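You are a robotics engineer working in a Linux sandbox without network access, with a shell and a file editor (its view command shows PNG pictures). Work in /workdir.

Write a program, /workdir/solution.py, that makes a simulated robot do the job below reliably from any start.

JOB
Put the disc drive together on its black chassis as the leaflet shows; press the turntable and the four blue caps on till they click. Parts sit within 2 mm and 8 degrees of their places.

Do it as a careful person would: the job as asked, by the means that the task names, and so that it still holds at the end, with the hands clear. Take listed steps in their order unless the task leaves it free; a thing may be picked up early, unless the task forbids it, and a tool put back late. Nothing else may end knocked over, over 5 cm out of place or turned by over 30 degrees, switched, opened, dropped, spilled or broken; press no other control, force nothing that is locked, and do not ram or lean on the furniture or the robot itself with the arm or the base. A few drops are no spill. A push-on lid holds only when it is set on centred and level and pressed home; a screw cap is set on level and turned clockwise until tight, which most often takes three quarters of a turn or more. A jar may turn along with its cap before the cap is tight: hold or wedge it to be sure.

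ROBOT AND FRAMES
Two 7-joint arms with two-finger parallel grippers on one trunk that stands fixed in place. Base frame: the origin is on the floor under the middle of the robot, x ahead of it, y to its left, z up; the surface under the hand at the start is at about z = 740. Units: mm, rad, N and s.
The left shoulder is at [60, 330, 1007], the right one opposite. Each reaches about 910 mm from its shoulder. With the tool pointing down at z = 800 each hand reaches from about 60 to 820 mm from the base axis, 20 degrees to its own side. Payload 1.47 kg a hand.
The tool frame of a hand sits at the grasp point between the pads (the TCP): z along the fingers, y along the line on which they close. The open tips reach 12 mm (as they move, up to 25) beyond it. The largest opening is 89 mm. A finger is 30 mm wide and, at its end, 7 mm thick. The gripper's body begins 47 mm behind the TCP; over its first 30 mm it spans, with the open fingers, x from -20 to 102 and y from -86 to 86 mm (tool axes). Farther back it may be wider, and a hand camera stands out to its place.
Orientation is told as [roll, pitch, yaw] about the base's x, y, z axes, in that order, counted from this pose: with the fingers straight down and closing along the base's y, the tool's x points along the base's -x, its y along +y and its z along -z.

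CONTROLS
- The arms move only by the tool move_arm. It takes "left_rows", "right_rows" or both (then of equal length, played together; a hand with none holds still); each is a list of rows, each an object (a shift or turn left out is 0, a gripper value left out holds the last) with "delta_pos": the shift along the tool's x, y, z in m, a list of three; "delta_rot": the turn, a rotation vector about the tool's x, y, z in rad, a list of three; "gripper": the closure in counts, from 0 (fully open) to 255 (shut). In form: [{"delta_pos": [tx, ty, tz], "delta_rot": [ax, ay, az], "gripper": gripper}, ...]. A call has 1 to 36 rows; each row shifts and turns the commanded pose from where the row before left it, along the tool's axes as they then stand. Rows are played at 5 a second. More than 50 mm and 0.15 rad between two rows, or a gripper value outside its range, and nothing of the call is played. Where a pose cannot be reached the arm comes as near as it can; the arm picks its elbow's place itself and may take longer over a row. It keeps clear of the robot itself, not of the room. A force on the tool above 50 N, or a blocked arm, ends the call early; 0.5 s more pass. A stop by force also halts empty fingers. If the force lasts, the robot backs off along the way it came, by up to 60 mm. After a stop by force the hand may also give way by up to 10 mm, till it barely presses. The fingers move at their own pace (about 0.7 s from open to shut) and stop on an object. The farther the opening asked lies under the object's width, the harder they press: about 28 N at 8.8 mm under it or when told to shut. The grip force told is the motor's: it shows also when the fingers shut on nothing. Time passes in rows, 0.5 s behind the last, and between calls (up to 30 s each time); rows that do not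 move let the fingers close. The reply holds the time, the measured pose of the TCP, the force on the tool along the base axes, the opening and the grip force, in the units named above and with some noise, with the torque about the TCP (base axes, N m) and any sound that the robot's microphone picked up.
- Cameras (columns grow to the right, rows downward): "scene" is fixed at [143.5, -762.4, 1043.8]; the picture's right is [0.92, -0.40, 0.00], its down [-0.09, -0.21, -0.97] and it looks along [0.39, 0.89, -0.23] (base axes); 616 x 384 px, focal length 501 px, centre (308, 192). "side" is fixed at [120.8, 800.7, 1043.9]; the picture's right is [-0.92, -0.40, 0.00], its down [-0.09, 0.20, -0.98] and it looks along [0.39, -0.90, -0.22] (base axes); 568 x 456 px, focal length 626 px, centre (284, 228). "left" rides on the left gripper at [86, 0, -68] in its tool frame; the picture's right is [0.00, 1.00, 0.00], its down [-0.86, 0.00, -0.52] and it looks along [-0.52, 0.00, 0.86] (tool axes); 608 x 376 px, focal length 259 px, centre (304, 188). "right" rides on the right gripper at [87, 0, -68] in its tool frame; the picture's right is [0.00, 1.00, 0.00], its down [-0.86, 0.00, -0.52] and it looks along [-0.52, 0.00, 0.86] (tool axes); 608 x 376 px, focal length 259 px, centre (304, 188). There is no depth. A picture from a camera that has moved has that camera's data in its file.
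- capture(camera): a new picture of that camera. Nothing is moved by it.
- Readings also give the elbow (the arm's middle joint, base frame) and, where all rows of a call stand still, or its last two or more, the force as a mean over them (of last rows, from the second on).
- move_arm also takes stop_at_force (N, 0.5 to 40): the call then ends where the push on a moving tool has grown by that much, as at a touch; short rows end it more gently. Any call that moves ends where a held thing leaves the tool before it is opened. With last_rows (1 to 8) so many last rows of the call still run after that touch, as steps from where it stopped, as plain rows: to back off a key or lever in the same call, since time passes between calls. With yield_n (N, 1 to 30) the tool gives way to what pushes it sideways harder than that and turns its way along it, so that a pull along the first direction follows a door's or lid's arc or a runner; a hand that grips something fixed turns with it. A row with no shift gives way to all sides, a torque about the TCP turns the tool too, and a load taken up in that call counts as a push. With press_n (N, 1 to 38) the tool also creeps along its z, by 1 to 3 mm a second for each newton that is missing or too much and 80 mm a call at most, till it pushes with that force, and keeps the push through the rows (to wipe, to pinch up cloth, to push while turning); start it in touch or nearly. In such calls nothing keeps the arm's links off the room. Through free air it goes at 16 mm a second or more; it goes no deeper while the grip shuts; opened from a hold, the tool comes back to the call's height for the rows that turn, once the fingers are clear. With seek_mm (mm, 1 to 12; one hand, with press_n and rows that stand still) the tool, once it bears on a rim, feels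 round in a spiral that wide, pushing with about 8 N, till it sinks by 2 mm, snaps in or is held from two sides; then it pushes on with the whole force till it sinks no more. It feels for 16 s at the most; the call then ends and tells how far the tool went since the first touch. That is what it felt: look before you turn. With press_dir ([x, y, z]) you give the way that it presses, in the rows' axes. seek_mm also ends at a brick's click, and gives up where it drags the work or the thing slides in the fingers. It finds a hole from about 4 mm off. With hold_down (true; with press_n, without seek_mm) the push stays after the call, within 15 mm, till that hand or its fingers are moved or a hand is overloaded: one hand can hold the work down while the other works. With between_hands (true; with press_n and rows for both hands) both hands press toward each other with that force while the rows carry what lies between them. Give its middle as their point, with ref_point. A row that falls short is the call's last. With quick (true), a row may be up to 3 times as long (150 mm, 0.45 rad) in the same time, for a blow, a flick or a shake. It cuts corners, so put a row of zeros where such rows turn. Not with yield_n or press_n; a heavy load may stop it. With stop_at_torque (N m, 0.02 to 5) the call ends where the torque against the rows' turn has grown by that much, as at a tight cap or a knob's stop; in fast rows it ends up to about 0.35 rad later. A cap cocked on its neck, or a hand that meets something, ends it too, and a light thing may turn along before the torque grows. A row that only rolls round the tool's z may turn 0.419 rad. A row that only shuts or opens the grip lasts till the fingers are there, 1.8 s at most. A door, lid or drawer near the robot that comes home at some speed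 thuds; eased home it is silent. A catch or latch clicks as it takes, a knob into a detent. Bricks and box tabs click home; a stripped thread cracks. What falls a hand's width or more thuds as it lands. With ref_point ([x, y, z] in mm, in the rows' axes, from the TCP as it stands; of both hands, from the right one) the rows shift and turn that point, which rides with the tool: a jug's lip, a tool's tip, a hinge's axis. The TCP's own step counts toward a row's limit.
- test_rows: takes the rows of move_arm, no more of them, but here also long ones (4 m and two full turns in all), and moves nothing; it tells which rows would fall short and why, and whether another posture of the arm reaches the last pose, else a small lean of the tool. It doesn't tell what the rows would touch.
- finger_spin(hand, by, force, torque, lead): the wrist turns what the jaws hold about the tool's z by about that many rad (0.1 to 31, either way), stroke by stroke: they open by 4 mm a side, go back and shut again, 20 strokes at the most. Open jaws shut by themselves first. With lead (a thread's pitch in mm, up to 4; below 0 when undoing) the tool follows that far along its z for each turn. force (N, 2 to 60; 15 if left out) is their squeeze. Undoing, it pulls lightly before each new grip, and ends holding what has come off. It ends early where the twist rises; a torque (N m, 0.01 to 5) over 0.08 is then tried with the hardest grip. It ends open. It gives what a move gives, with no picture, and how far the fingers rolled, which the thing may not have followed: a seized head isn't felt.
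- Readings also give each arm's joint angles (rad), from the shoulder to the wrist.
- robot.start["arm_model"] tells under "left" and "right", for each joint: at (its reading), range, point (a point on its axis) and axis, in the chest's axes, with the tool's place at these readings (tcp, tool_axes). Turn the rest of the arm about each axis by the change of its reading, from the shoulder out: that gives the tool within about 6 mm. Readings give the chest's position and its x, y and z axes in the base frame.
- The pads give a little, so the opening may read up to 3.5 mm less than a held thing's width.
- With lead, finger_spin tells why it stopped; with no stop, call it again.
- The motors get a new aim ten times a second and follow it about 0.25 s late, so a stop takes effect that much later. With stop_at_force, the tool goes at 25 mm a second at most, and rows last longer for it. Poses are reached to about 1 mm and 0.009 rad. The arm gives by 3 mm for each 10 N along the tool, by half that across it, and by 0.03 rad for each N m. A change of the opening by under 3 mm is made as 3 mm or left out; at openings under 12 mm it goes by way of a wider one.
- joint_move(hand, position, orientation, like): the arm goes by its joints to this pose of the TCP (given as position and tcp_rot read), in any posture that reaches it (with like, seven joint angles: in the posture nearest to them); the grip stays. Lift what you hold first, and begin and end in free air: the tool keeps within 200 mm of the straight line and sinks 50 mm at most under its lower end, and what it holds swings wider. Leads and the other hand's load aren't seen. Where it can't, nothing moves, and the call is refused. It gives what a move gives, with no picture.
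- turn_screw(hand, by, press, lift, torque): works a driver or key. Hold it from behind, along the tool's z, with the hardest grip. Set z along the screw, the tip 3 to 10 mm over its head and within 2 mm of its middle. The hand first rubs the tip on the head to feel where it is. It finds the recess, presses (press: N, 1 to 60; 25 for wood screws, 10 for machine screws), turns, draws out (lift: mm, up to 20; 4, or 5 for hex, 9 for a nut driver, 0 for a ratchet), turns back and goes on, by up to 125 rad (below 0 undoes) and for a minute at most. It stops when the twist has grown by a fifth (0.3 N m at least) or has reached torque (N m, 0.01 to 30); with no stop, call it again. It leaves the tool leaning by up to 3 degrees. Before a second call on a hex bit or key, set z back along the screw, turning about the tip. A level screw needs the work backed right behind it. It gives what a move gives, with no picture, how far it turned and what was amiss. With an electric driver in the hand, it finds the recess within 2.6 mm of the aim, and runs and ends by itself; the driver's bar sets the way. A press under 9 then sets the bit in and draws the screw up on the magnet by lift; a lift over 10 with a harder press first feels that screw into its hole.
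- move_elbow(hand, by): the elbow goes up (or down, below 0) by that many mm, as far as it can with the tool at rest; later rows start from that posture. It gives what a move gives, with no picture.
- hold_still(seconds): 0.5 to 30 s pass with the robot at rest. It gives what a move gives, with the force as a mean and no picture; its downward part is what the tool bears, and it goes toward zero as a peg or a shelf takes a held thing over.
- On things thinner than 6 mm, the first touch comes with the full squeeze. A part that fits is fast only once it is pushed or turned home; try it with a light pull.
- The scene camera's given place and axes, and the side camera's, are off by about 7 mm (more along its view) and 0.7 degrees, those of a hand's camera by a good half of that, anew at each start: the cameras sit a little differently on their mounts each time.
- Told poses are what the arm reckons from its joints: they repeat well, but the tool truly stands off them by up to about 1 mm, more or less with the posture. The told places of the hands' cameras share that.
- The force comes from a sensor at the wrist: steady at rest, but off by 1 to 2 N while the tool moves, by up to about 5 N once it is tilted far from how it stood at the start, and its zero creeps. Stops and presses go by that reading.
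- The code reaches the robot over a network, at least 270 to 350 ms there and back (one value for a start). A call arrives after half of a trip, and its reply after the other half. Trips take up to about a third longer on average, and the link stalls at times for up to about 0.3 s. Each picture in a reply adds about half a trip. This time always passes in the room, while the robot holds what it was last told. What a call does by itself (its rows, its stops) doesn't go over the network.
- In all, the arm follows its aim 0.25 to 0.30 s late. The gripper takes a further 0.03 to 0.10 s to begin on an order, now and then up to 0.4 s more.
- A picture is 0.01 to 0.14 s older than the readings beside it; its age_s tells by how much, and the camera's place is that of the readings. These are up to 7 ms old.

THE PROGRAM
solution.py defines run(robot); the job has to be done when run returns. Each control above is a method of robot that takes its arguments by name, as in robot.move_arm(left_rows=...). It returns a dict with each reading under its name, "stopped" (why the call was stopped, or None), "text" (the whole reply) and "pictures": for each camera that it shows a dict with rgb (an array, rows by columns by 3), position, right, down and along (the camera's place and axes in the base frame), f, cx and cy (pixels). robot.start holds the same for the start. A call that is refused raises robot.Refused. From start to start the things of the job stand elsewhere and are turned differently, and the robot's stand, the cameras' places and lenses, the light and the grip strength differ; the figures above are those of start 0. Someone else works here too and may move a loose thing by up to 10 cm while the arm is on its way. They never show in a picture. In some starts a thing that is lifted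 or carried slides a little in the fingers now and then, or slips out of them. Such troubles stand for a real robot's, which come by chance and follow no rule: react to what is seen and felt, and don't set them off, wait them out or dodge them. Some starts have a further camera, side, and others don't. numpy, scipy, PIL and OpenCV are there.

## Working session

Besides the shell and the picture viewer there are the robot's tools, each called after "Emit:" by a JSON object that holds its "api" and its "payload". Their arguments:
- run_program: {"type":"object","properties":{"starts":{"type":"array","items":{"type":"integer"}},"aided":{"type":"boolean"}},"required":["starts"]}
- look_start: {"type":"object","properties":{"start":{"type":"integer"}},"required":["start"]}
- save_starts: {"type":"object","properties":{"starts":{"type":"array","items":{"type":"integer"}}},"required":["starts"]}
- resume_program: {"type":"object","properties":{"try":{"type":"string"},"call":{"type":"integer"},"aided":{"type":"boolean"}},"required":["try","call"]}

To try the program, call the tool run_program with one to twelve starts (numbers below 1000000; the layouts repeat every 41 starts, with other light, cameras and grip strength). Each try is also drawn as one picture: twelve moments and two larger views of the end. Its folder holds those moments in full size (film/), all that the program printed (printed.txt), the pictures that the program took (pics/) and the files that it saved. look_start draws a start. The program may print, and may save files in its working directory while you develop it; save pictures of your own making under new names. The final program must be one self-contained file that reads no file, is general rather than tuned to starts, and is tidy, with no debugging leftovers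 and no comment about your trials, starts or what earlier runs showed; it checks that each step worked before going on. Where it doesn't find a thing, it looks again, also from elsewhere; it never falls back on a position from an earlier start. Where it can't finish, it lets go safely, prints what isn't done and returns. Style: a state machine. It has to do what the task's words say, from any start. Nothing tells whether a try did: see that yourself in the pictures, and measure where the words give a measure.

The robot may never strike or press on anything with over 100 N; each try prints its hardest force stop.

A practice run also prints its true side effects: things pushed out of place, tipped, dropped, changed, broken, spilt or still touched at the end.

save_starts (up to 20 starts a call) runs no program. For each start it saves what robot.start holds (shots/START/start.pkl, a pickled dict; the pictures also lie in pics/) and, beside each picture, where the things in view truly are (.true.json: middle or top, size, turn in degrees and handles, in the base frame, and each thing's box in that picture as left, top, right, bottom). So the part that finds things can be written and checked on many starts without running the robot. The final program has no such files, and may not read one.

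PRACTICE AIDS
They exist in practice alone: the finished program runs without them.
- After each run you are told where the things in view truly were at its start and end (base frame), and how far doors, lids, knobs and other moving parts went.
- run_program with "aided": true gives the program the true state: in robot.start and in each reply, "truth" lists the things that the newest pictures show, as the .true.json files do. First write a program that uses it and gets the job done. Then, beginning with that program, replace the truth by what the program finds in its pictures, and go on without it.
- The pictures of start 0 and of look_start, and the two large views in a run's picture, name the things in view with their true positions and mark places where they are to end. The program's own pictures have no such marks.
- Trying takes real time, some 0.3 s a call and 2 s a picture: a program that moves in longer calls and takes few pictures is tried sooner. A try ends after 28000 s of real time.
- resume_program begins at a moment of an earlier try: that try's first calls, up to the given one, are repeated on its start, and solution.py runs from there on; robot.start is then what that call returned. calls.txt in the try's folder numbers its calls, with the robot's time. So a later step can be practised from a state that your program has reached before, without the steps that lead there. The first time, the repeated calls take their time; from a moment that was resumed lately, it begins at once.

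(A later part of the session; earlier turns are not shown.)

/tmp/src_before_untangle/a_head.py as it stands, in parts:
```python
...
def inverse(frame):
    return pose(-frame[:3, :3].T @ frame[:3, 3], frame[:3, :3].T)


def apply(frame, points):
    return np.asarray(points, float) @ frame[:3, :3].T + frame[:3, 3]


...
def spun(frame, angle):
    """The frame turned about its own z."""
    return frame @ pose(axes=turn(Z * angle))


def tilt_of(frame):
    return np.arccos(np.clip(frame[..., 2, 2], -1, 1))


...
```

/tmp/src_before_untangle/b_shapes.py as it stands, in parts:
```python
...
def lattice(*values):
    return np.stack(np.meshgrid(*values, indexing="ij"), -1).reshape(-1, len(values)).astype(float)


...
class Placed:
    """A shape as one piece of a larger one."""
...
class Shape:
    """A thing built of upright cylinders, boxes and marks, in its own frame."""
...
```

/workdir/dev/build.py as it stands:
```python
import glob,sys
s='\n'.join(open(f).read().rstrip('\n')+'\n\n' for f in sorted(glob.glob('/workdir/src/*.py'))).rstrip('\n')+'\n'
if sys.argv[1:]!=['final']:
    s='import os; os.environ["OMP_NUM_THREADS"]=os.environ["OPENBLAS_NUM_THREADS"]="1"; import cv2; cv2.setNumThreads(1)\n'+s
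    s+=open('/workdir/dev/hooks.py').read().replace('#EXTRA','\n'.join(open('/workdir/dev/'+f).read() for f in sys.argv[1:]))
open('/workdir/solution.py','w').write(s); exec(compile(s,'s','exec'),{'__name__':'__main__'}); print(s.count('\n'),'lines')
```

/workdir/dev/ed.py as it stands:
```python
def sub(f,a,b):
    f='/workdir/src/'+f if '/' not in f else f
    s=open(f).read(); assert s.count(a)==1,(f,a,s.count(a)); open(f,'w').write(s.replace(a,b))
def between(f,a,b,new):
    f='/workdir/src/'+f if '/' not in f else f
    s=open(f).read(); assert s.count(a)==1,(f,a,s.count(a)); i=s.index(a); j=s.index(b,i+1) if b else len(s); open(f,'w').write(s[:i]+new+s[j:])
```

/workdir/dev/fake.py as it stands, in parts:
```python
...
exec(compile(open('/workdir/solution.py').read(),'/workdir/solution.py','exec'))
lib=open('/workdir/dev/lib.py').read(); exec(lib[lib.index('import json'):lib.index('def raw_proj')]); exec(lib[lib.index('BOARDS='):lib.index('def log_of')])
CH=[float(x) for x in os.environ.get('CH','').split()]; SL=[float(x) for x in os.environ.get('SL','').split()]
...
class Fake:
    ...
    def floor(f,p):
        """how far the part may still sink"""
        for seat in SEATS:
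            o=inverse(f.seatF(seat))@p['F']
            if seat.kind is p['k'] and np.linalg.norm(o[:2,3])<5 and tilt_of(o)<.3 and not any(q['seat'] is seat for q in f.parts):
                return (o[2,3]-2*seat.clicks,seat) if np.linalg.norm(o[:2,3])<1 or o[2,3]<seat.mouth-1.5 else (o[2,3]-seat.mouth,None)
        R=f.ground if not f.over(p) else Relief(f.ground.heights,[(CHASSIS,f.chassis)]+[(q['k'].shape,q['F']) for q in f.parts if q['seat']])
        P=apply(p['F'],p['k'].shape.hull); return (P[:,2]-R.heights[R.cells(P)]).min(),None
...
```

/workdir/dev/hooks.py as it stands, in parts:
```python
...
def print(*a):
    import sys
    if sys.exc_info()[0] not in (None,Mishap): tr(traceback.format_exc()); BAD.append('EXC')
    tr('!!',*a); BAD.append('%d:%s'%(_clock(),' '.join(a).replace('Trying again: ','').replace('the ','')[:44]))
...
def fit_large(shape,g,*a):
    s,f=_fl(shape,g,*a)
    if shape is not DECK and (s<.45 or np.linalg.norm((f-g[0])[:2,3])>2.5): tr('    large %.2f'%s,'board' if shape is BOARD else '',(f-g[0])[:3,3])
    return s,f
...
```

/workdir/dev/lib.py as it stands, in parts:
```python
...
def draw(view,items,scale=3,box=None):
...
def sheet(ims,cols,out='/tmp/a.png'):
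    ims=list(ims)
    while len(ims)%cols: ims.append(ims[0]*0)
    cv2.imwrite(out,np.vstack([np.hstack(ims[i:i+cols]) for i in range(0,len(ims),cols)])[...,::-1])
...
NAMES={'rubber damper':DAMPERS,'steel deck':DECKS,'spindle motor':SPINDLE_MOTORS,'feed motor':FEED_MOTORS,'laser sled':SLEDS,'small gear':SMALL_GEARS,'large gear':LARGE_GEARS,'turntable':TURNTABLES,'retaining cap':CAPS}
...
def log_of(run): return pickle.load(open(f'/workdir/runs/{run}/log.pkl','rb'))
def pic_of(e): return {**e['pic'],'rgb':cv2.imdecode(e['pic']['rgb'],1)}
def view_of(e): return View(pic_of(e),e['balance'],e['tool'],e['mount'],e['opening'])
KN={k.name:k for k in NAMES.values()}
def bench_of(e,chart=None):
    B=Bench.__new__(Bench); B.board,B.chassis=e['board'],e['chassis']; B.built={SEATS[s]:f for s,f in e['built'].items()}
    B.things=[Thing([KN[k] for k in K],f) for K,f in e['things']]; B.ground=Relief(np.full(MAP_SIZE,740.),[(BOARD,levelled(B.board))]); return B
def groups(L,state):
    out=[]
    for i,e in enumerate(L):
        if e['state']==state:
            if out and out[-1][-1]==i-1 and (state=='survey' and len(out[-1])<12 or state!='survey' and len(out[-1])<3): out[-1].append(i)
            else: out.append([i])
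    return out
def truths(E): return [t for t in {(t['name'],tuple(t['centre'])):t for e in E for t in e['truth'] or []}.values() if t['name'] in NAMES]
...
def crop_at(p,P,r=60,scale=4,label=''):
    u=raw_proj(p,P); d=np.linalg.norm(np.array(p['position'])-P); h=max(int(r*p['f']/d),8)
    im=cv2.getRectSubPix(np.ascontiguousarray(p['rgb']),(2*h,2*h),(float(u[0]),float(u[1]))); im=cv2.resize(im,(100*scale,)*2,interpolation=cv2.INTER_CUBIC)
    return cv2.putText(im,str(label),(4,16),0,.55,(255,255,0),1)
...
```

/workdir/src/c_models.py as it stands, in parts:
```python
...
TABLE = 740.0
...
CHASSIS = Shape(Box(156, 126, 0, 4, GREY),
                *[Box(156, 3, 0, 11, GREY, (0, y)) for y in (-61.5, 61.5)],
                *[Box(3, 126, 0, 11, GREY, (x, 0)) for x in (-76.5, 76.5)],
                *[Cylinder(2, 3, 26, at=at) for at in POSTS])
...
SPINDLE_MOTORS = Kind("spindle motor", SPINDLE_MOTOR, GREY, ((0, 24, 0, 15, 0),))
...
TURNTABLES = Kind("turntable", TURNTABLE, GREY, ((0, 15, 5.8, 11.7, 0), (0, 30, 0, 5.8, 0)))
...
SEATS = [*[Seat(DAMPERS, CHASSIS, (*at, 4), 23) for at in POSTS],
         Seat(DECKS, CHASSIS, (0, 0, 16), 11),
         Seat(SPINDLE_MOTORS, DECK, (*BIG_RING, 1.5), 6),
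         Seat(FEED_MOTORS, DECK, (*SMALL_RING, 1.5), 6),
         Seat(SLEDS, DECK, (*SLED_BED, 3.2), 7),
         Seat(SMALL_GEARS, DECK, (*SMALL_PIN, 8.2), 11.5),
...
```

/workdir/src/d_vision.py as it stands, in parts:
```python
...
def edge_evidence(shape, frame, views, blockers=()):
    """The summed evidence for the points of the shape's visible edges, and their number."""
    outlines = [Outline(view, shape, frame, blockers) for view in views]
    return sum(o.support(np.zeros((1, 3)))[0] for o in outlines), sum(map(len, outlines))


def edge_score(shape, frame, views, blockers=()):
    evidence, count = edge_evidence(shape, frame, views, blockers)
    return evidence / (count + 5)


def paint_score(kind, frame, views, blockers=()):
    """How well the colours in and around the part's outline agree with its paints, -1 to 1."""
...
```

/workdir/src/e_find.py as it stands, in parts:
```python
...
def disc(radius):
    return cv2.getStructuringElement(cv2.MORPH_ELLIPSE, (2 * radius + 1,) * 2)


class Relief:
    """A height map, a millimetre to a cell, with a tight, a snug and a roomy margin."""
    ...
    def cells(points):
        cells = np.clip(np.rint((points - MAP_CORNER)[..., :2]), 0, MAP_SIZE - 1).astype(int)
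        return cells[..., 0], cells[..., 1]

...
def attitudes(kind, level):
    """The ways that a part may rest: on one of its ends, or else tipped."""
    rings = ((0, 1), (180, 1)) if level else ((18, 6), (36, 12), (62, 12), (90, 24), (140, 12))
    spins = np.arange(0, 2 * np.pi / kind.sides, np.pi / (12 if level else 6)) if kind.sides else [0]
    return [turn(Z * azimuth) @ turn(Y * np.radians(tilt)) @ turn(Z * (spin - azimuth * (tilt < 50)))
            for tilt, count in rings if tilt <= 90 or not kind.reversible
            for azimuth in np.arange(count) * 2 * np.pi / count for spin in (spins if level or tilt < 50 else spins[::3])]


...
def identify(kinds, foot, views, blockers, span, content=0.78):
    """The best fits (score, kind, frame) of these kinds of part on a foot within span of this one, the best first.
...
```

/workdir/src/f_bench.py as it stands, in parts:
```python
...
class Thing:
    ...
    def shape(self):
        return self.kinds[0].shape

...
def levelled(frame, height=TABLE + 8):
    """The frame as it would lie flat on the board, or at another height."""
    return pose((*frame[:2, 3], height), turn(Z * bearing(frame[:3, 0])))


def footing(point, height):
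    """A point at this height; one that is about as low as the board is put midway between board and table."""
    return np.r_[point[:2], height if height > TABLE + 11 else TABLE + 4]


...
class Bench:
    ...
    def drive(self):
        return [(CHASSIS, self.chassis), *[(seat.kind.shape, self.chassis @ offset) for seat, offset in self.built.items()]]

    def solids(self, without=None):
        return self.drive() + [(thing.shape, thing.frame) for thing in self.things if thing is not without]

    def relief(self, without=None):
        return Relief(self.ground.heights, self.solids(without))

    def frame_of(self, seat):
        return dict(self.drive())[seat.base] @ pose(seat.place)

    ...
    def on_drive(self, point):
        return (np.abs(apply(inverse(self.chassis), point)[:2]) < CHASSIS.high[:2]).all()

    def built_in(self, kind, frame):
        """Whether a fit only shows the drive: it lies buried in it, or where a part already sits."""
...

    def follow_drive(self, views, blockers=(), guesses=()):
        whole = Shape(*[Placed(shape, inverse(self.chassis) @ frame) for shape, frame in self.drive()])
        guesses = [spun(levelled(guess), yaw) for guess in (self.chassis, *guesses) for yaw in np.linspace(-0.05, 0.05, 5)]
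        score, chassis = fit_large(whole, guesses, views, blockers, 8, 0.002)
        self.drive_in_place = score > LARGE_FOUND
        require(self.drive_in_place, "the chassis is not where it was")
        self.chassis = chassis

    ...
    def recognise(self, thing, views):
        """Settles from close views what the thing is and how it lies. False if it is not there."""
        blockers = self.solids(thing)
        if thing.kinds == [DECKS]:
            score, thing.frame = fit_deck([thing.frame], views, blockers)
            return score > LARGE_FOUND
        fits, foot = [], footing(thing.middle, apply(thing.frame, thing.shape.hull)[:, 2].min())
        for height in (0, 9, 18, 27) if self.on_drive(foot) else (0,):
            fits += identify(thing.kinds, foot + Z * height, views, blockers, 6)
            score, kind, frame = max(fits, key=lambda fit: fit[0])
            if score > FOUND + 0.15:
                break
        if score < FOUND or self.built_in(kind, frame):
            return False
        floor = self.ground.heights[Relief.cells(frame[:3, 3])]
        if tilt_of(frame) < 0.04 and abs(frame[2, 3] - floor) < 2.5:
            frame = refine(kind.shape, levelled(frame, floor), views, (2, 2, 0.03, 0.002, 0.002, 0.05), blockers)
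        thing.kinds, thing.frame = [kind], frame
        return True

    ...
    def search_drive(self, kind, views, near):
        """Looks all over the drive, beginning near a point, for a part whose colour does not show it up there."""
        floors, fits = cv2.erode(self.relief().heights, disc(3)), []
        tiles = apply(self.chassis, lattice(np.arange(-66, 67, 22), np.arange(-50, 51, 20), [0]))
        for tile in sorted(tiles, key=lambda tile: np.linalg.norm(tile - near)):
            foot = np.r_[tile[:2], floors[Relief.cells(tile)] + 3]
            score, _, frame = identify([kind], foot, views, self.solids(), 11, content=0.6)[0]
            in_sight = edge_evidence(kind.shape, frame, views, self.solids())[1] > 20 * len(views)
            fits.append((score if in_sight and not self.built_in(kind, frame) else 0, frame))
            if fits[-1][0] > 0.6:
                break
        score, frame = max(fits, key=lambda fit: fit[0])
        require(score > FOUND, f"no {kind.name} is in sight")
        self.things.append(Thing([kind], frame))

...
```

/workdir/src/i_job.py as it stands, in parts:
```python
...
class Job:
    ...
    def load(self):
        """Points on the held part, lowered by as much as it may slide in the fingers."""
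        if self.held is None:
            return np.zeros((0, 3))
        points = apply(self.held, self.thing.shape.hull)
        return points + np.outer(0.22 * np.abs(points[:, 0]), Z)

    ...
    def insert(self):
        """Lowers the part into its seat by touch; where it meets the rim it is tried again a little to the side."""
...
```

```bash
sleep 30; cat /tmp/bash_jobs.1000/9e0708659112/stdout /tmp/bash_jobs.1000/9e0708659112/stderr; top -bn1 | head -12
```

```text
top - 14:37:17 up 14:12,  0 users,  load average: 2.75, 2.35, 1.46
Tasks: 82 total, 2 running, 80 sleep, 0 d-sleep, 0 stopped, 0 zombie
%Cpu(s):100.0 us,  0.0 sy,  0.0 ni,  0.0 id,  0.0 wa,  0.0 hi,  0.0 si,  0.0 st 
MiB Mem :   3984.7 total,   2798.8 free,   1071.2 used,    372.9 buff/cache     
MiB Swap:      0.0 total,      0.0 free,      0.0 used.   2913.5 avail Mem 

  PID USER      PR  NI    VIRT    RES    SHR S  %CPU  %MEM     TIME+ COMMAND
20941 agent     20   0 1208200 751584  49128 R 198.5  18.4  18:21.71 python3.13
    1 root      10 -10   66248  14032   9916 S   0.0   0.3   5:20.34 process_a+
    2 root      20   0       0      0      0 S   0.0   0.0   0:00.01 kthreadd
    3 root      20   0       0      0      0 S   0.0   0.0   0:00.00 pool_work+
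    4 root       0 -20       0      0      0 I   0.0   0.0   0:00.00 kworker/R+
```

```bash
cat /tmp/bash_jobs.1000/9e0708659112/stdout /tmp/bash_jobs.1000/9e0708659112/stderr
```

```text
370 [136, 137, 138] [686.45  30.4  773.77] 143.79451007163098 score 0.46 err [22.45 28.4  -3.23] 123s
    at truth 0.44 [0.33 0.28 1.39] 89.17339984159115 e0.48 p-0.16
370 [190, 191, 192] [686.36  29.82 773.39] 139.73228599475217 score 0.47 err [22.36 27.82 -3.61] 116s
    at truth 0.47 [-0.1   0.42  0.95] 90.09896829022706 e0.51 p-0.15
383 [95, 96, 97] [626.36  74.71 773.13] 62.81783926420441 score 0.56 err [ 0.36 -0.29  1.13] 107s
    at truth 0.48 [ 0.48 -8.83 -3.98] 116.8171562513077 e0.53 p0.20
383 [152, 153, 154] [628.36 -65.88 764.38] 44.343114741578304 score 0.41 err [   2.36 -140.88   -7.62] 114s
    at truth 0.55 [ 0.43 -0.2   0.78] 63.49413225786581 e0.49 p0.25
398 [307, 308, 309] [681.34 114.35 766.3 ] 74.6269065673841 score 0.46 err [ 70.34 -71.65   7.3 ] 122s
    at truth 0.31 [ 0.49 -0.9  -0.07] 139.38097433049904 e0.27 p0.35
398 [341, 342, 343] no turntable is in sight 117s
    at truth 0.32 [-2.51 -2.4   4.95] 63.64511391365078 e0.34 p-0.14
```

```bash
cd /workdir; cat > /tmp/s2.py <<'E'
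import os; os.environ['OMP_NUM_THREADS']=os.environ['OPENBLAS_NUM_THREADS']='1'
exec(open('dev/lib.py').read()); cv2.setNumThreads(1)
import time
out={}
for s,kind,P in ((370,SPINDLE_MOTORS,[664,2,777]),(383,SPINDLE_MOTORS,[626,75,772]),(398,TURNTABLES,[611,186,759])):
    L=log_of(f'024_start{s}'); G=groups(L,'search')
    g=[g for g in G if L[g[0]]['seat'] is not None and SEATS[L[g[0]]['seat']].kind is kind][int(sys.argv[1])]
    B=bench_of(L[g[0]]); V=[view_of(L[i]) for i in g]; E=[L[i] for i in g]; del L
    B.follow_drive(V); floors=cv2.erode(B.relief().heights, disc(3)); F=[]
    for tile in apply(B.chassis, lattice(np.arange(-66, 67, 22), np.arange(-50, 51, 20), [0])):
        F.append(identify([kind],np.r_[tile[:2], floors[Relief.cells(tile)] + 3],V,B.solids(),11,content=.6)[0][::2])
    out[s]=dict(E=E,F=F,P=P,kind=kind.name,chassis=B.chassis)
    pickle.dump(out,open(f'/tmp/s2_{sys.argv[1]}.pkl','wb'))
E
python /tmp/s2.py 0 & python /tmp/s2.py 1; wait
cat > /tmp/s3.py <<'E'
exec(open('dev/lib.py').read())
for k in (0,1):
  for s,d in pickle.load(open(f'/tmp/s2_{k}.pkl','rb')).items():
    B=bench_of(d['E'][0]); B.chassis=d['chassis']; V=[view_of(e) for e in d['E']]; kind=KN[d['kind']]
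    whole=Shape(*[Placed(shape, inverse(B.chassis) @ frame) for shape, frame in B.drive()])
    e0,n0=edge_evidence(whole,B.chassis,V); R=[]
    for sc,f in d['F']:
        if B.built_in(kind,f): continue
        e1,n1=edge_evidence(whole,B.chassis,V,[(kind.shape,f)]); e,n=edge_evidence(kind.shape,f,V,B.solids())
        R.append((sc,np.linalg.norm(apply(f,kind.shape.middle)-d['P']),n,e/max(n,1),n0-n1,(e0-e1)/max(n0-n1,1),paint_score(kind,f,V,B.solids())))
    R=np.array(sorted(R,reverse=True)); print(s,k,'drive',round(e0/n0,2)); print(np.vstack([R[:5],R[5:][R[5:,1]<6][:2]]))
E
python /tmp/s3.py
```

```text
370 0 drive 0.61
[[  0.46  36.34 226.     0.42 132.     0.69   0.26]
 [  0.45   1.62 376.     0.48 155.     0.25  -0.16]
 [  0.44   1.58 376.     0.48 155.     0.25  -0.16]
 [  0.43  38.2  228.     0.4  126.     0.67   0.19]
 [  0.37  90.2  139.     0.3   83.     0.56   0.57]]
383 0 drive 0.64
[[  0.56   1.22 250.     0.5   92.     0.09   0.25]
 [  0.56 141.65 209.     0.37  55.     0.86   0.26]
 [  0.51 142.31 247.     0.35  63.     0.87   0.31]
 [  0.45  43.29 206.     0.42 107.     0.64   0.2 ]
 [  0.45  40.98 204.     0.43 126.     0.67   0.15]]
398 0 drive 0.62
[[  0.46 100.67 268.     0.54  15.     0.63  -0.25]
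 [  0.4   32.6  375.     0.42  44.     0.74  -0.06]
 [  0.4   59.26 375.     0.46  63.     0.54  -0.24]
 [  0.39  29.37 379.     0.42  45.     0.72  -0.08]
 [  0.36  30.8  361.     0.41  32.     0.64  -0.22]]
370 1 drive 0.63
[[  0.47  35.88 228.     0.42 130.     0.7    0.3 ]
 [  0.47   1.02 378.     0.51 152.     0.24  -0.15]
 [  0.47   1.02 378.     0.52 152.     0.24  -0.15]
 [  0.43  41.12 235.     0.4  139.     0.71   0.23]
 [  0.38  38.16 230.     0.35 143.     0.7    0.21]]
383 1 drive 0.65
[[  0.56 141.11 222.     0.35  66.     0.87   0.41]
 [  0.55   0.97 249.     0.5   91.     0.08   0.26]
 [  0.53 139.75 194.     0.35 109.     0.74   0.34]
 [  0.46  43.06 204.     0.44 103.     0.63   0.2 ]
 [  0.46  40.34 201.     0.45 100.     0.63   0.1 ]]
398 1 drive 0.61
[[  0.4  158.45 215.     0.42  61.     0.84  -0.15]
 [  0.39  32.62 376.     0.41  45.     0.74  -0.05]
 [  0.39  55.55 372.     0.45  65.     0.65  -0.24]
 [  0.38  29.16 379.     0.4   45.     0.73  -0.07]
 [  0.38  30.11 370.     0.43  24.     0.74  -0.21]]
```

```bash
cd /workdir; python - <<'E'
import sys; sys.path.insert(0,'dev')
from ed import *
sub('f_bench.py','''    def follow_drive(self, views, blockers=(), guesses=()):
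        whole = Shape(*[Placed(shape, inverse(self.chassis) @ frame) for shape, frame in self.drive()])
        guesses = [spun(levelled(guess), yaw) for guess in (self.chassis, *guesses) for yaw in np.linspace(-0.05, 0.05, 5)]
        score, chassis = fit_large(whole, guesses, views, blockers, 8, 0.002)
''','''    def whole_drive(self):
        return Shape(*[Placed(shape, inverse(self.chassis) @ frame) for shape, frame in self.drive()])

    def solidity(self, kind, frame, views):
        """What speaks for a fit (above 0) or against it: the drive's edges behind a real part are gone."""
        evidence, count = np.subtract(*[edge_evidence(self.whole_drive(), self.chassis, views, blockers)
                                        for blockers in ((), [(kind.shape, frame)])])
        return 0.6 * (0.45 * count - evidence) / (count + 30)

    def follow_drive(self, views, blockers=(), guesses=()):
        guesses = [spun(levelled(guess), yaw) for guess in (self.chassis, *guesses) for yaw in np.linspace(-0.05, 0.05, 5)]
        score, chassis = fit_large(self.whole_drive(), guesses, views, blockers, 8, 0.002)
''')
sub('f_bench.py','''            fits.append((score if in_sight and not self.built_in(kind, frame) else 0, frame))
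''','''            possible = in_sight and not self.built_in(kind, frame)
            fits.append((possible * (score + self.solidity(kind, frame, views)), frame))
''')
E
rm -f /tmp/a.png; cat > /tmp/v.py <<'E'
exec(open('dev/lib.py').read())
L=log_of('024_start398'); ims=[]
for g in ([292,293,294],[326,327,328]):
    e=L[g[0]]; B=bench_of(e); V=[view_of(L[i]) for i in g]; P=np.array([611,186,759.])
    print([t for t in e['truth'] if t['name']=='turntable'])
    for foot in ([611,185,744.],[611,185,748.]):
        sc,k,f=identify([TURNTABLES],np.array(foot),V,B.drive(),6)[0]; print(round(sc,2),apply(f,k.shape.middle),np.degrees(tilt_of(f)),B.solidity(k,f,V))
    ims+=[draw(v,[(k.shape,f,B.drive())],4,(300,300)) for v in V]
ims+=[crop_at(pic_of(L[i]),P,22,3) for i in (292,293,294,326,327,328)]
sheet(ims,6)
E
python /tmp/v.py
```

```text
[{'name': 'turntable', 'centre': [611.0, 186.0, 759.0], 'size': [30.0, 30.0, 12.0], 'yaw': -173.0, 'tilt': 122, 'foot_top_z': [740.0, 779.0]}]
0.34 [617.15 187.72 754.58] 58.94926495334953 0.08417136270491804
0.31 [612.12 183.25 755.41] 140.60402373120115 0.10476467380275975
[{'name': 'turntable', 'centre': [611.0, 186.0, 759.0], 'size': [30.0, 30.0, 12.0], 'yaw': -173.0, 'tilt': 122, 'foot_top_z': [740.0, 779.0]}]
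0.34 [611.75 184.22 758.49] 136.65604705210956 0.09887660435267857
0.36 [611.6  184.12 758.45] 136.35951919550618 0.1002074432373047
```

View /tmp/a.png

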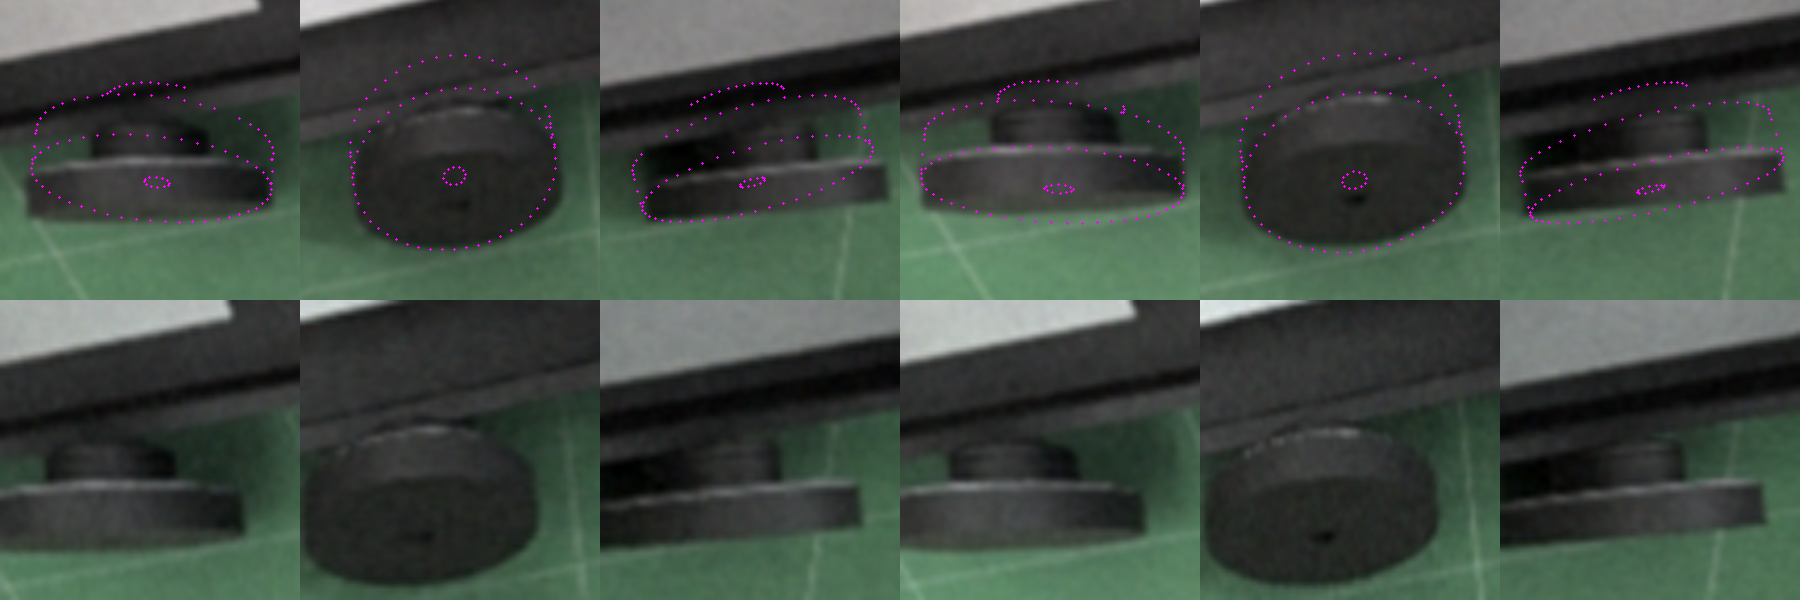

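```bash
cd /workdir; python - <<'E'
import sys; sys.path.insert(0,'dev')
from ed import *
sub('e_find.py','(90, 24), (140, 12))','(90, 24), (116, 18), (140, 12))')
sub('f_bench.py','''            fits += identify(thing.kinds, foot + Z * height, views, blockers, 6)
''','''            fits += [(score + self.solidity(kind, frame, views), kind, frame)
                     for score, kind, frame in identify(thing.kinds, foot + Z * height, views, blockers, 6)]
''')
E
rm -f /tmp/a.png; python /tmp/v.py
```

```text
[{'name': 'turntable', 'centre': [611.0, 186.0, 759.0], 'size': [30.0, 30.0, 12.0], 'yaw': -173.0, 'tilt': 122, 'foot_top_z': [740.0, 779.0]}]
0.53 [611.78 185.66 760.28] 120.45148765143617 0.05991755995639536
0.54 [611.77 185.48 760.5 ] 120.69839955982981 0.05991755995639536
[{'name': 'turntable', 'centre': [611.0, 186.0, 759.0], 'size': [30.0, 30.0, 12.0], 'yaw': -173.0, 'tilt': 122, 'foot_top_z': [740.0, 779.0]}]
0.58 [611.75 185.54 760.07] 119.32987213099474 0.05593267396438954
0.49 [611.25 184.28 760.28] 115.9154461252952 0.064159423828125
```

View /tmp/a.png

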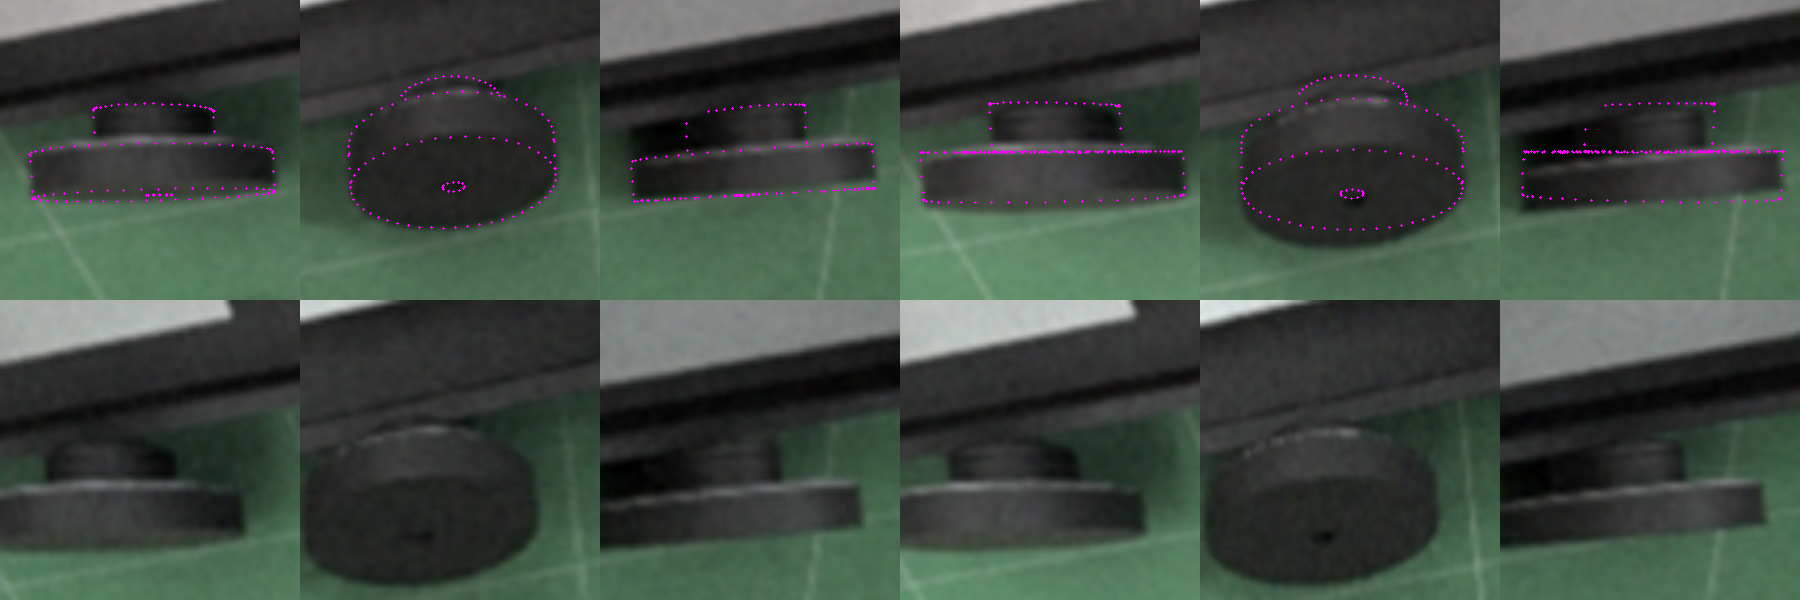

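```bash
cd /workdir; cat > /tmp/r.py <<'E'
import os; os.environ['OMP_NUM_THREADS']=os.environ['OPENBLAS_NUM_THREADS']='1'
exec(open('dev/lib.py').read()); cv2.setNumThreads(1)
runs=sorted(f.split('/')[1] for f in glob.glob('runs/017_*/log.pkl')+glob.glob('runs/024_*/log.pkl'))[int(sys.argv[1])::2]
for r in runs:
    L=log_of(r); seen=set()
    for g in groups(L,'examine'):
        e=L[g[0]]
        if len(g)<3 or not e['thing'] or e['thing'][0]==['deck']: continue
        B=bench_of(e); th=min(B.things,key=lambda t:np.abs(t.frame-e['thing'][1]).max(),default=None)
        T=truths([L[i] for i in g])
        if th is None or not T: continue
        t=min(T,key=lambda t:np.linalg.norm(t['centre']-th.middle)); d=np.linalg.norm(t['centre']-th.middle)
        key=(t['name'],tuple(t['centre']))
        if key in seen or d>15 or NAMES[t['name']] not in th.kinds: continue
        seat=SEATS[e['seat']]; inseat=np.linalg.norm((B.frame_of(seat)-th.frame)[:3,3])<4
        if not (t.get('tilt',0)>25 or B.on_drive(th.middle) and (not inseat or len(seen)%7==0)): seen.add(key); continue
        seen.add(key); V=[view_of(L[i]) for i in g]
        if B.on_drive(th.middle):
            try: B.follow_drive(V,[(th.shape,th.frame)])
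            except Mishap: pass
        ok=B.recognise(th,V); k=th.kinds[0]; err=np.linalg.norm(th.middle-t['centre']); tilt=np.degrees(tilt_of(th.frame)); tt=t.get('tilt',0)
        dt=min(abs(tilt-tt),abs(180-tilt-tt) if k.reversible else 999)
        bad=not ok or err>2.5 or dt>12 or k is not NAMES[t['name']]
        print('BAD' if bad else 'ok',r,g[0],k.name,ok,'err %.1f tilt %.0f/%d sol %.2f'%(err,tilt,tt,B.solidity(k,th.frame,V)),'seat'*int(inseat),'drive'*int(B.on_drive(th.middle)),flush=True)
    del L
E
(python /tmp/r.py 0 > /tmp/r0.txt 2>&1 & python /tmp/r.py 1 > /tmp/r1.txt 2>&1; wait); cat /tmp/r?.txt | grep -c ok; grep -hv "^ok" /tmp/r?.txt; cat /tmp/r?.txt | grep "sol -"
```

```text
98
BAD 024_start400 299 large gear True err 2.6 tilt 46/46 sol 0.16  drive
BAD 024_start400 336 feed motor True err 2.7 tilt 0/0 sol 0.13 seat drive
BAD 024_start376 46 feed motor True err 1.2 tilt 0/0 sol 0.00  drive
BAD 024_start376 232 cap True err 1.1 tilt 20/86 sol 0.01  drive
BAD 024_start393 67 feed motor True err 0.8 tilt 0/0 sol 0.00  drive
BAD 024_start398 79 feed motor True err 1.2 tilt 0/0 sol 0.00  drive
BAD 024_start398 192 small gear False err 3.4 tilt 90/106 sol 0.00  
ok 024_start384 224 cap True err 1.0 tilt 0/0 sol -0.02  drive
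```

```bash
cd /workdir; for p in "376 46" "393 67" "398 79" "376 232" "398 192"; do set -- $p; echo == $p; grep -A4 "^examine.* #$2\$" runs/024_start$1/trace.txt | sed -E 's/ +/ /g; s/\[ /[/g; s/ \]/]/g' | cut -c1-150; done
rm -f /tmp/a.png; cat > /tmp/v.py <<'E'
exec(open('dev/lib.py').read())
ims=[]
for s,n in ((376,46),(393,67),(398,79),(376,232),(398,192)):
    L=log_of(f'024_start{s}'); g=[n,n+1,n+2]; e=L[n]; B=bench_of(e); th=min(B.things,key=lambda t:np.abs(t.frame-e['thing'][1]).max()); V=[view_of(L[i]) for i in g]
    t=min(truths([L[i] for i in g]),key=lambda t:np.linalg.norm(t['centre']-th.middle)); print(s,n,t,[k.name for k in th.kinds],th.middle)
    foot=footing(th.middle, apply(th.frame, th.shape.hull)[:, 2].min())
    for sc,k,f in identify(th.kinds,foot,V,B.solids(th),6): print('   ',k.name,'%.2f e%.2f p%.2f'%(sc,edge_score(k.shape,f,V,B.solids(th)),paint_score(k,f,V,B.solids(th))),apply(f,k.shape.middle),'%.0f'%np.degrees(tilt_of(f)))
    B.recognise(th,V)
    ims+=[draw(v,[(th.shape,th.frame,B.drive())],4,(200,200)) for v in V]
sheet(ims,9)
E
python /tmp/v.py
```

```text
== 376 46
examine[damper] t246 #46
 rec feed motor True [587. -47.7 757.3] tilt 0 e0.61 p0.70 TRUE damper d[1. -0.3 0.7] tilt 0
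examine[damper] t269 #49
 rec damper True [387.3 162.4 754.] tilt 0 e0.64 p0.87 TRUE damper d[0.7 -0.4 -0.] tilt 0
 plan left SEAT cost 1.0 w15 lean -0 world lean 0 at [0. 0. 28.]
== 393 67
examine[damper] t367 #67
 rec feed motor True [608.2 -155.8 757.3] tilt 0 e0.66 p0.69 TRUE damper d[-0.2 -0.2 0.7] tilt 0
examine[damper] t396 #70
 rec small gear True [607.2 -322.8 754.6] tilt 0 e0.50 p0.69 TRUE small gear d[-0.2 -0.2 -0.6] tilt 0
search[damper] t407 #73
== 398 79
examine[damper] t514 #79
 rec feed motor True [652.9 119.8 757.3] tilt 0 e0.61 p0.72 TRUE damper d[-0.9 0.2 0.7] tilt 0
examine[damper] t525 #82
 rec small gear True [761.6 142.8 746.8] tilt 0 e0.54 p0.69 TRUE small gear d[-0.6 0.2 -0.8] tilt 0
examine[damper] t536 #85
== 376 232
examine[cap] t1496 #232
 rec cap True [577.2 -27.1 764.5] tilt 20 e0.47 p0.61 TRUE cap d[-0.2 -0.9 -0.5] tilt 86
 plan left RELAY cost 2.8 w14 lean -0 world lean 20 at [12. 0. 28.4]
pick[cap] t1517 #235
 pre 0.35 [-0.7 0.2 0.]
== 398 192
examine[small gear] t1334 #192
 rec small gear False [491.5 40.7 756.3] tilt 90 e0.14 p0.10 TRUE small gear d[-1.5 -2.7 -1.3] tilt 106
!! Trying again: the small gear is not where it was.
recover[small gear] t1345 #195
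survey[small gear] t1352 #195
376 46 {'name': 'rubber damper', 'centre': [588.0, -48.0, 758.0], 'size': [15.0, 15.0, 12.0], 'yaw': 61.0, 'tilt': 0, 'foot_top_z': [752.0, 764.0]} ['damper', 'feed motor'] [587.59 -48.13 758.54]
    feed motor 1.09 e0.75 p0.75 [587.12 -47.6  754.94] 0
    damper 1.05 e0.70 p0.87 [587.12 -47.52 758.22] 0
393 67 {'name': 'rubber damper', 'centre': [608.0, -156.0, 758.0], 'size': [15.0, 15.0, 12.0], 'yaw': 142.0, 'tilt': 0, 'foot_top_z': [752.0, 764.0]} ['damper', 'feed motor'] [ 608.   -156.11  758.8 ]
    feed motor 1.03 e0.72 p0.70 [ 608.05 -156.05  755.72] 0
    damper 1.00 e0.68 p0.83 [ 608.05 -156.03  759.07] 0
398 79 {'name': 'rubber damper', 'centre': [652.0, 120.0, 758.0], 'size': [15.0, 15.0, 12.0], 'yaw': 80.0, 'tilt': 0, 'foot_top_z': [752.0, 764.0]} ['feed motor', 'damper'] [652.08 120.68 756.2 ]
    feed motor 1.05 e0.72 p0.77 [652.8  119.84 755.31] 0
    damper 0.66 e0.48 p0.56 [652.83 119.89 750.65] 0
376 232 {'name': 'retaining cap', 'centre': [577.0, -28.0, 764.0], 'size': [14.0, 14.0, 13.0], 'yaw': 87.0, 'tilt': 86, 'foot_top_z': [756.0, 773.0]} ['cap'] [575.86 -28.09 765.74]
    cap 0.67 e0.49 p0.72 [576.7  -27.11 764.52] 87
398 192 {'name': 'small gear', 'centre': [490.0, 38.0, 755.0], 'size': [17.0, 17.0, 13.0], 'yaw': -24.0, 'tilt': 106, 'foot_top_z': [743.0, 767.0]} ['small gear'] [491.5   40.73 756.28]
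    small gear 0.45 e0.34 p0.61 [490.11  37.52 754.85] 97
```

View /tmp/a.png

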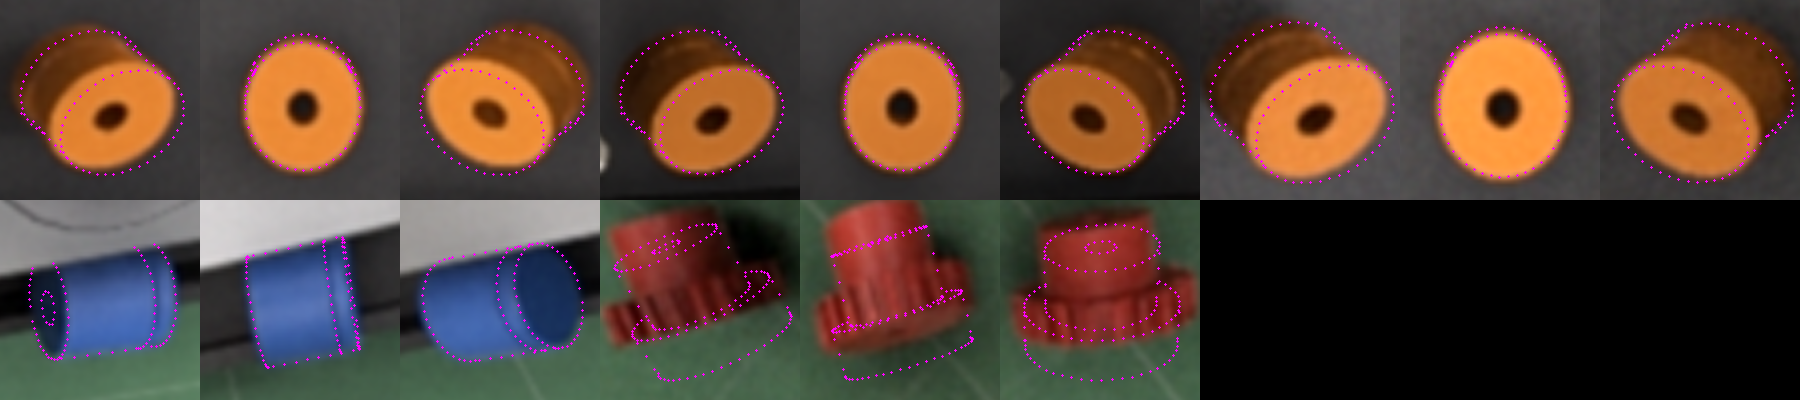

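```bash
cd /workdir; python - <<'E'
import sys; sys.path.insert(0,'dev')
from ed import *
between('f_bench.py','    def solidity(','    def follow_drive','''    def solidity(self, kind, frame, views):
        """What speaks for a fit (above 0) or against it: a real part hides the drive's edges and stays above its floor."""
        evidence, count = np.subtract(*[edge_evidence(self.whole_drive(), self.chassis, views, blockers)
                                        for blockers in ((), [(kind.shape, frame)])])
        hull = apply(inverse(self.chassis) @ frame, kind.shape.hull)
        sunk = (1.5 - hull[(np.abs(hull[:, :2]) < CHASSIS.high[:2] - 3).all(1), 2]).max(initial=0)
        return 0.6 * (0.45 * count - evidence) / (count + 30) - 0.04 * sunk

''')
sub('f_bench.py','''        for height in (0, 9, 18, 27) if self.on_drive(foot) else (0,):
            fits += [(score + self.solidity(kind, frame, views), kind, frame)
                     for score, kind, frame in identify(thing.kinds, foot + Z * height, views, blockers, 6)]
''','''        for height in max(foot[2], TABLE + 12) + np.arange(0, 28, 9) if self.on_drive(foot) else foot[2:]:
            fits += [(score + self.solidity(kind, frame, views), kind, frame)
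                     for score, kind, frame in identify(thing.kinds, np.r_[foot[:2], height], views, blockers, 6)]
''')
E
(python /tmp/r.py 0 > /tmp/r0.txt 2>&1 & python /tmp/r.py 1 > /tmp/r1.txt 2>&1; wait); cat /tmp/r?.txt | grep -c ok; grep -hv "^ok" /tmp/r?.txt; cat /tmp/r?.txt | grep "sol -"
```

```text
101
BAD 024_start400 299 large gear True err 2.6 tilt 46/46 sol 0.16  drive
BAD 024_start400 336 feed motor True err 2.7 tilt 0/0 sol 0.13 seat drive
BAD 024_start376 232 cap True err 1.1 tilt 20/86 sol 0.01  drive
BAD 024_start398 192 small gear False err 3.4 tilt 90/106 sol 0.00  
ok 024_start384 224 cap True err 1.0 tilt 0/0 sol -0.02  drive
```

```bash
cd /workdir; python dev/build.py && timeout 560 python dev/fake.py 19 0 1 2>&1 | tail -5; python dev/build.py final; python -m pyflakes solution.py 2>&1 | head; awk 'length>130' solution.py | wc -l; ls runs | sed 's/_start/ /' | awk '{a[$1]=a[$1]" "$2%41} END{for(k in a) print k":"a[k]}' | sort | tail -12
```

```text
1851 lines
924:The drive is assembled. real 153 cpu 153
19 clock 924 undone []
1728 lines
python3.13: No module named pyflakes
0
013: 16
014: 3 6 8 12 15 18 19 30 34 35 36 40
015: 5 7 13 14 16 17 22 23 24 25 27 39
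016: 23
017: 23 28 29 31 32 0 1 2 4 6 8 9
018: 3 10 12 16 18 20 26 35 36 37 38 1
019: 16
020: 16
021: 0 3 6 9 11 16 19 21 26 35 38 39
022: 38
023: 38
024: 1 4 5 7 13 14 15 22 24 25 29 31
```

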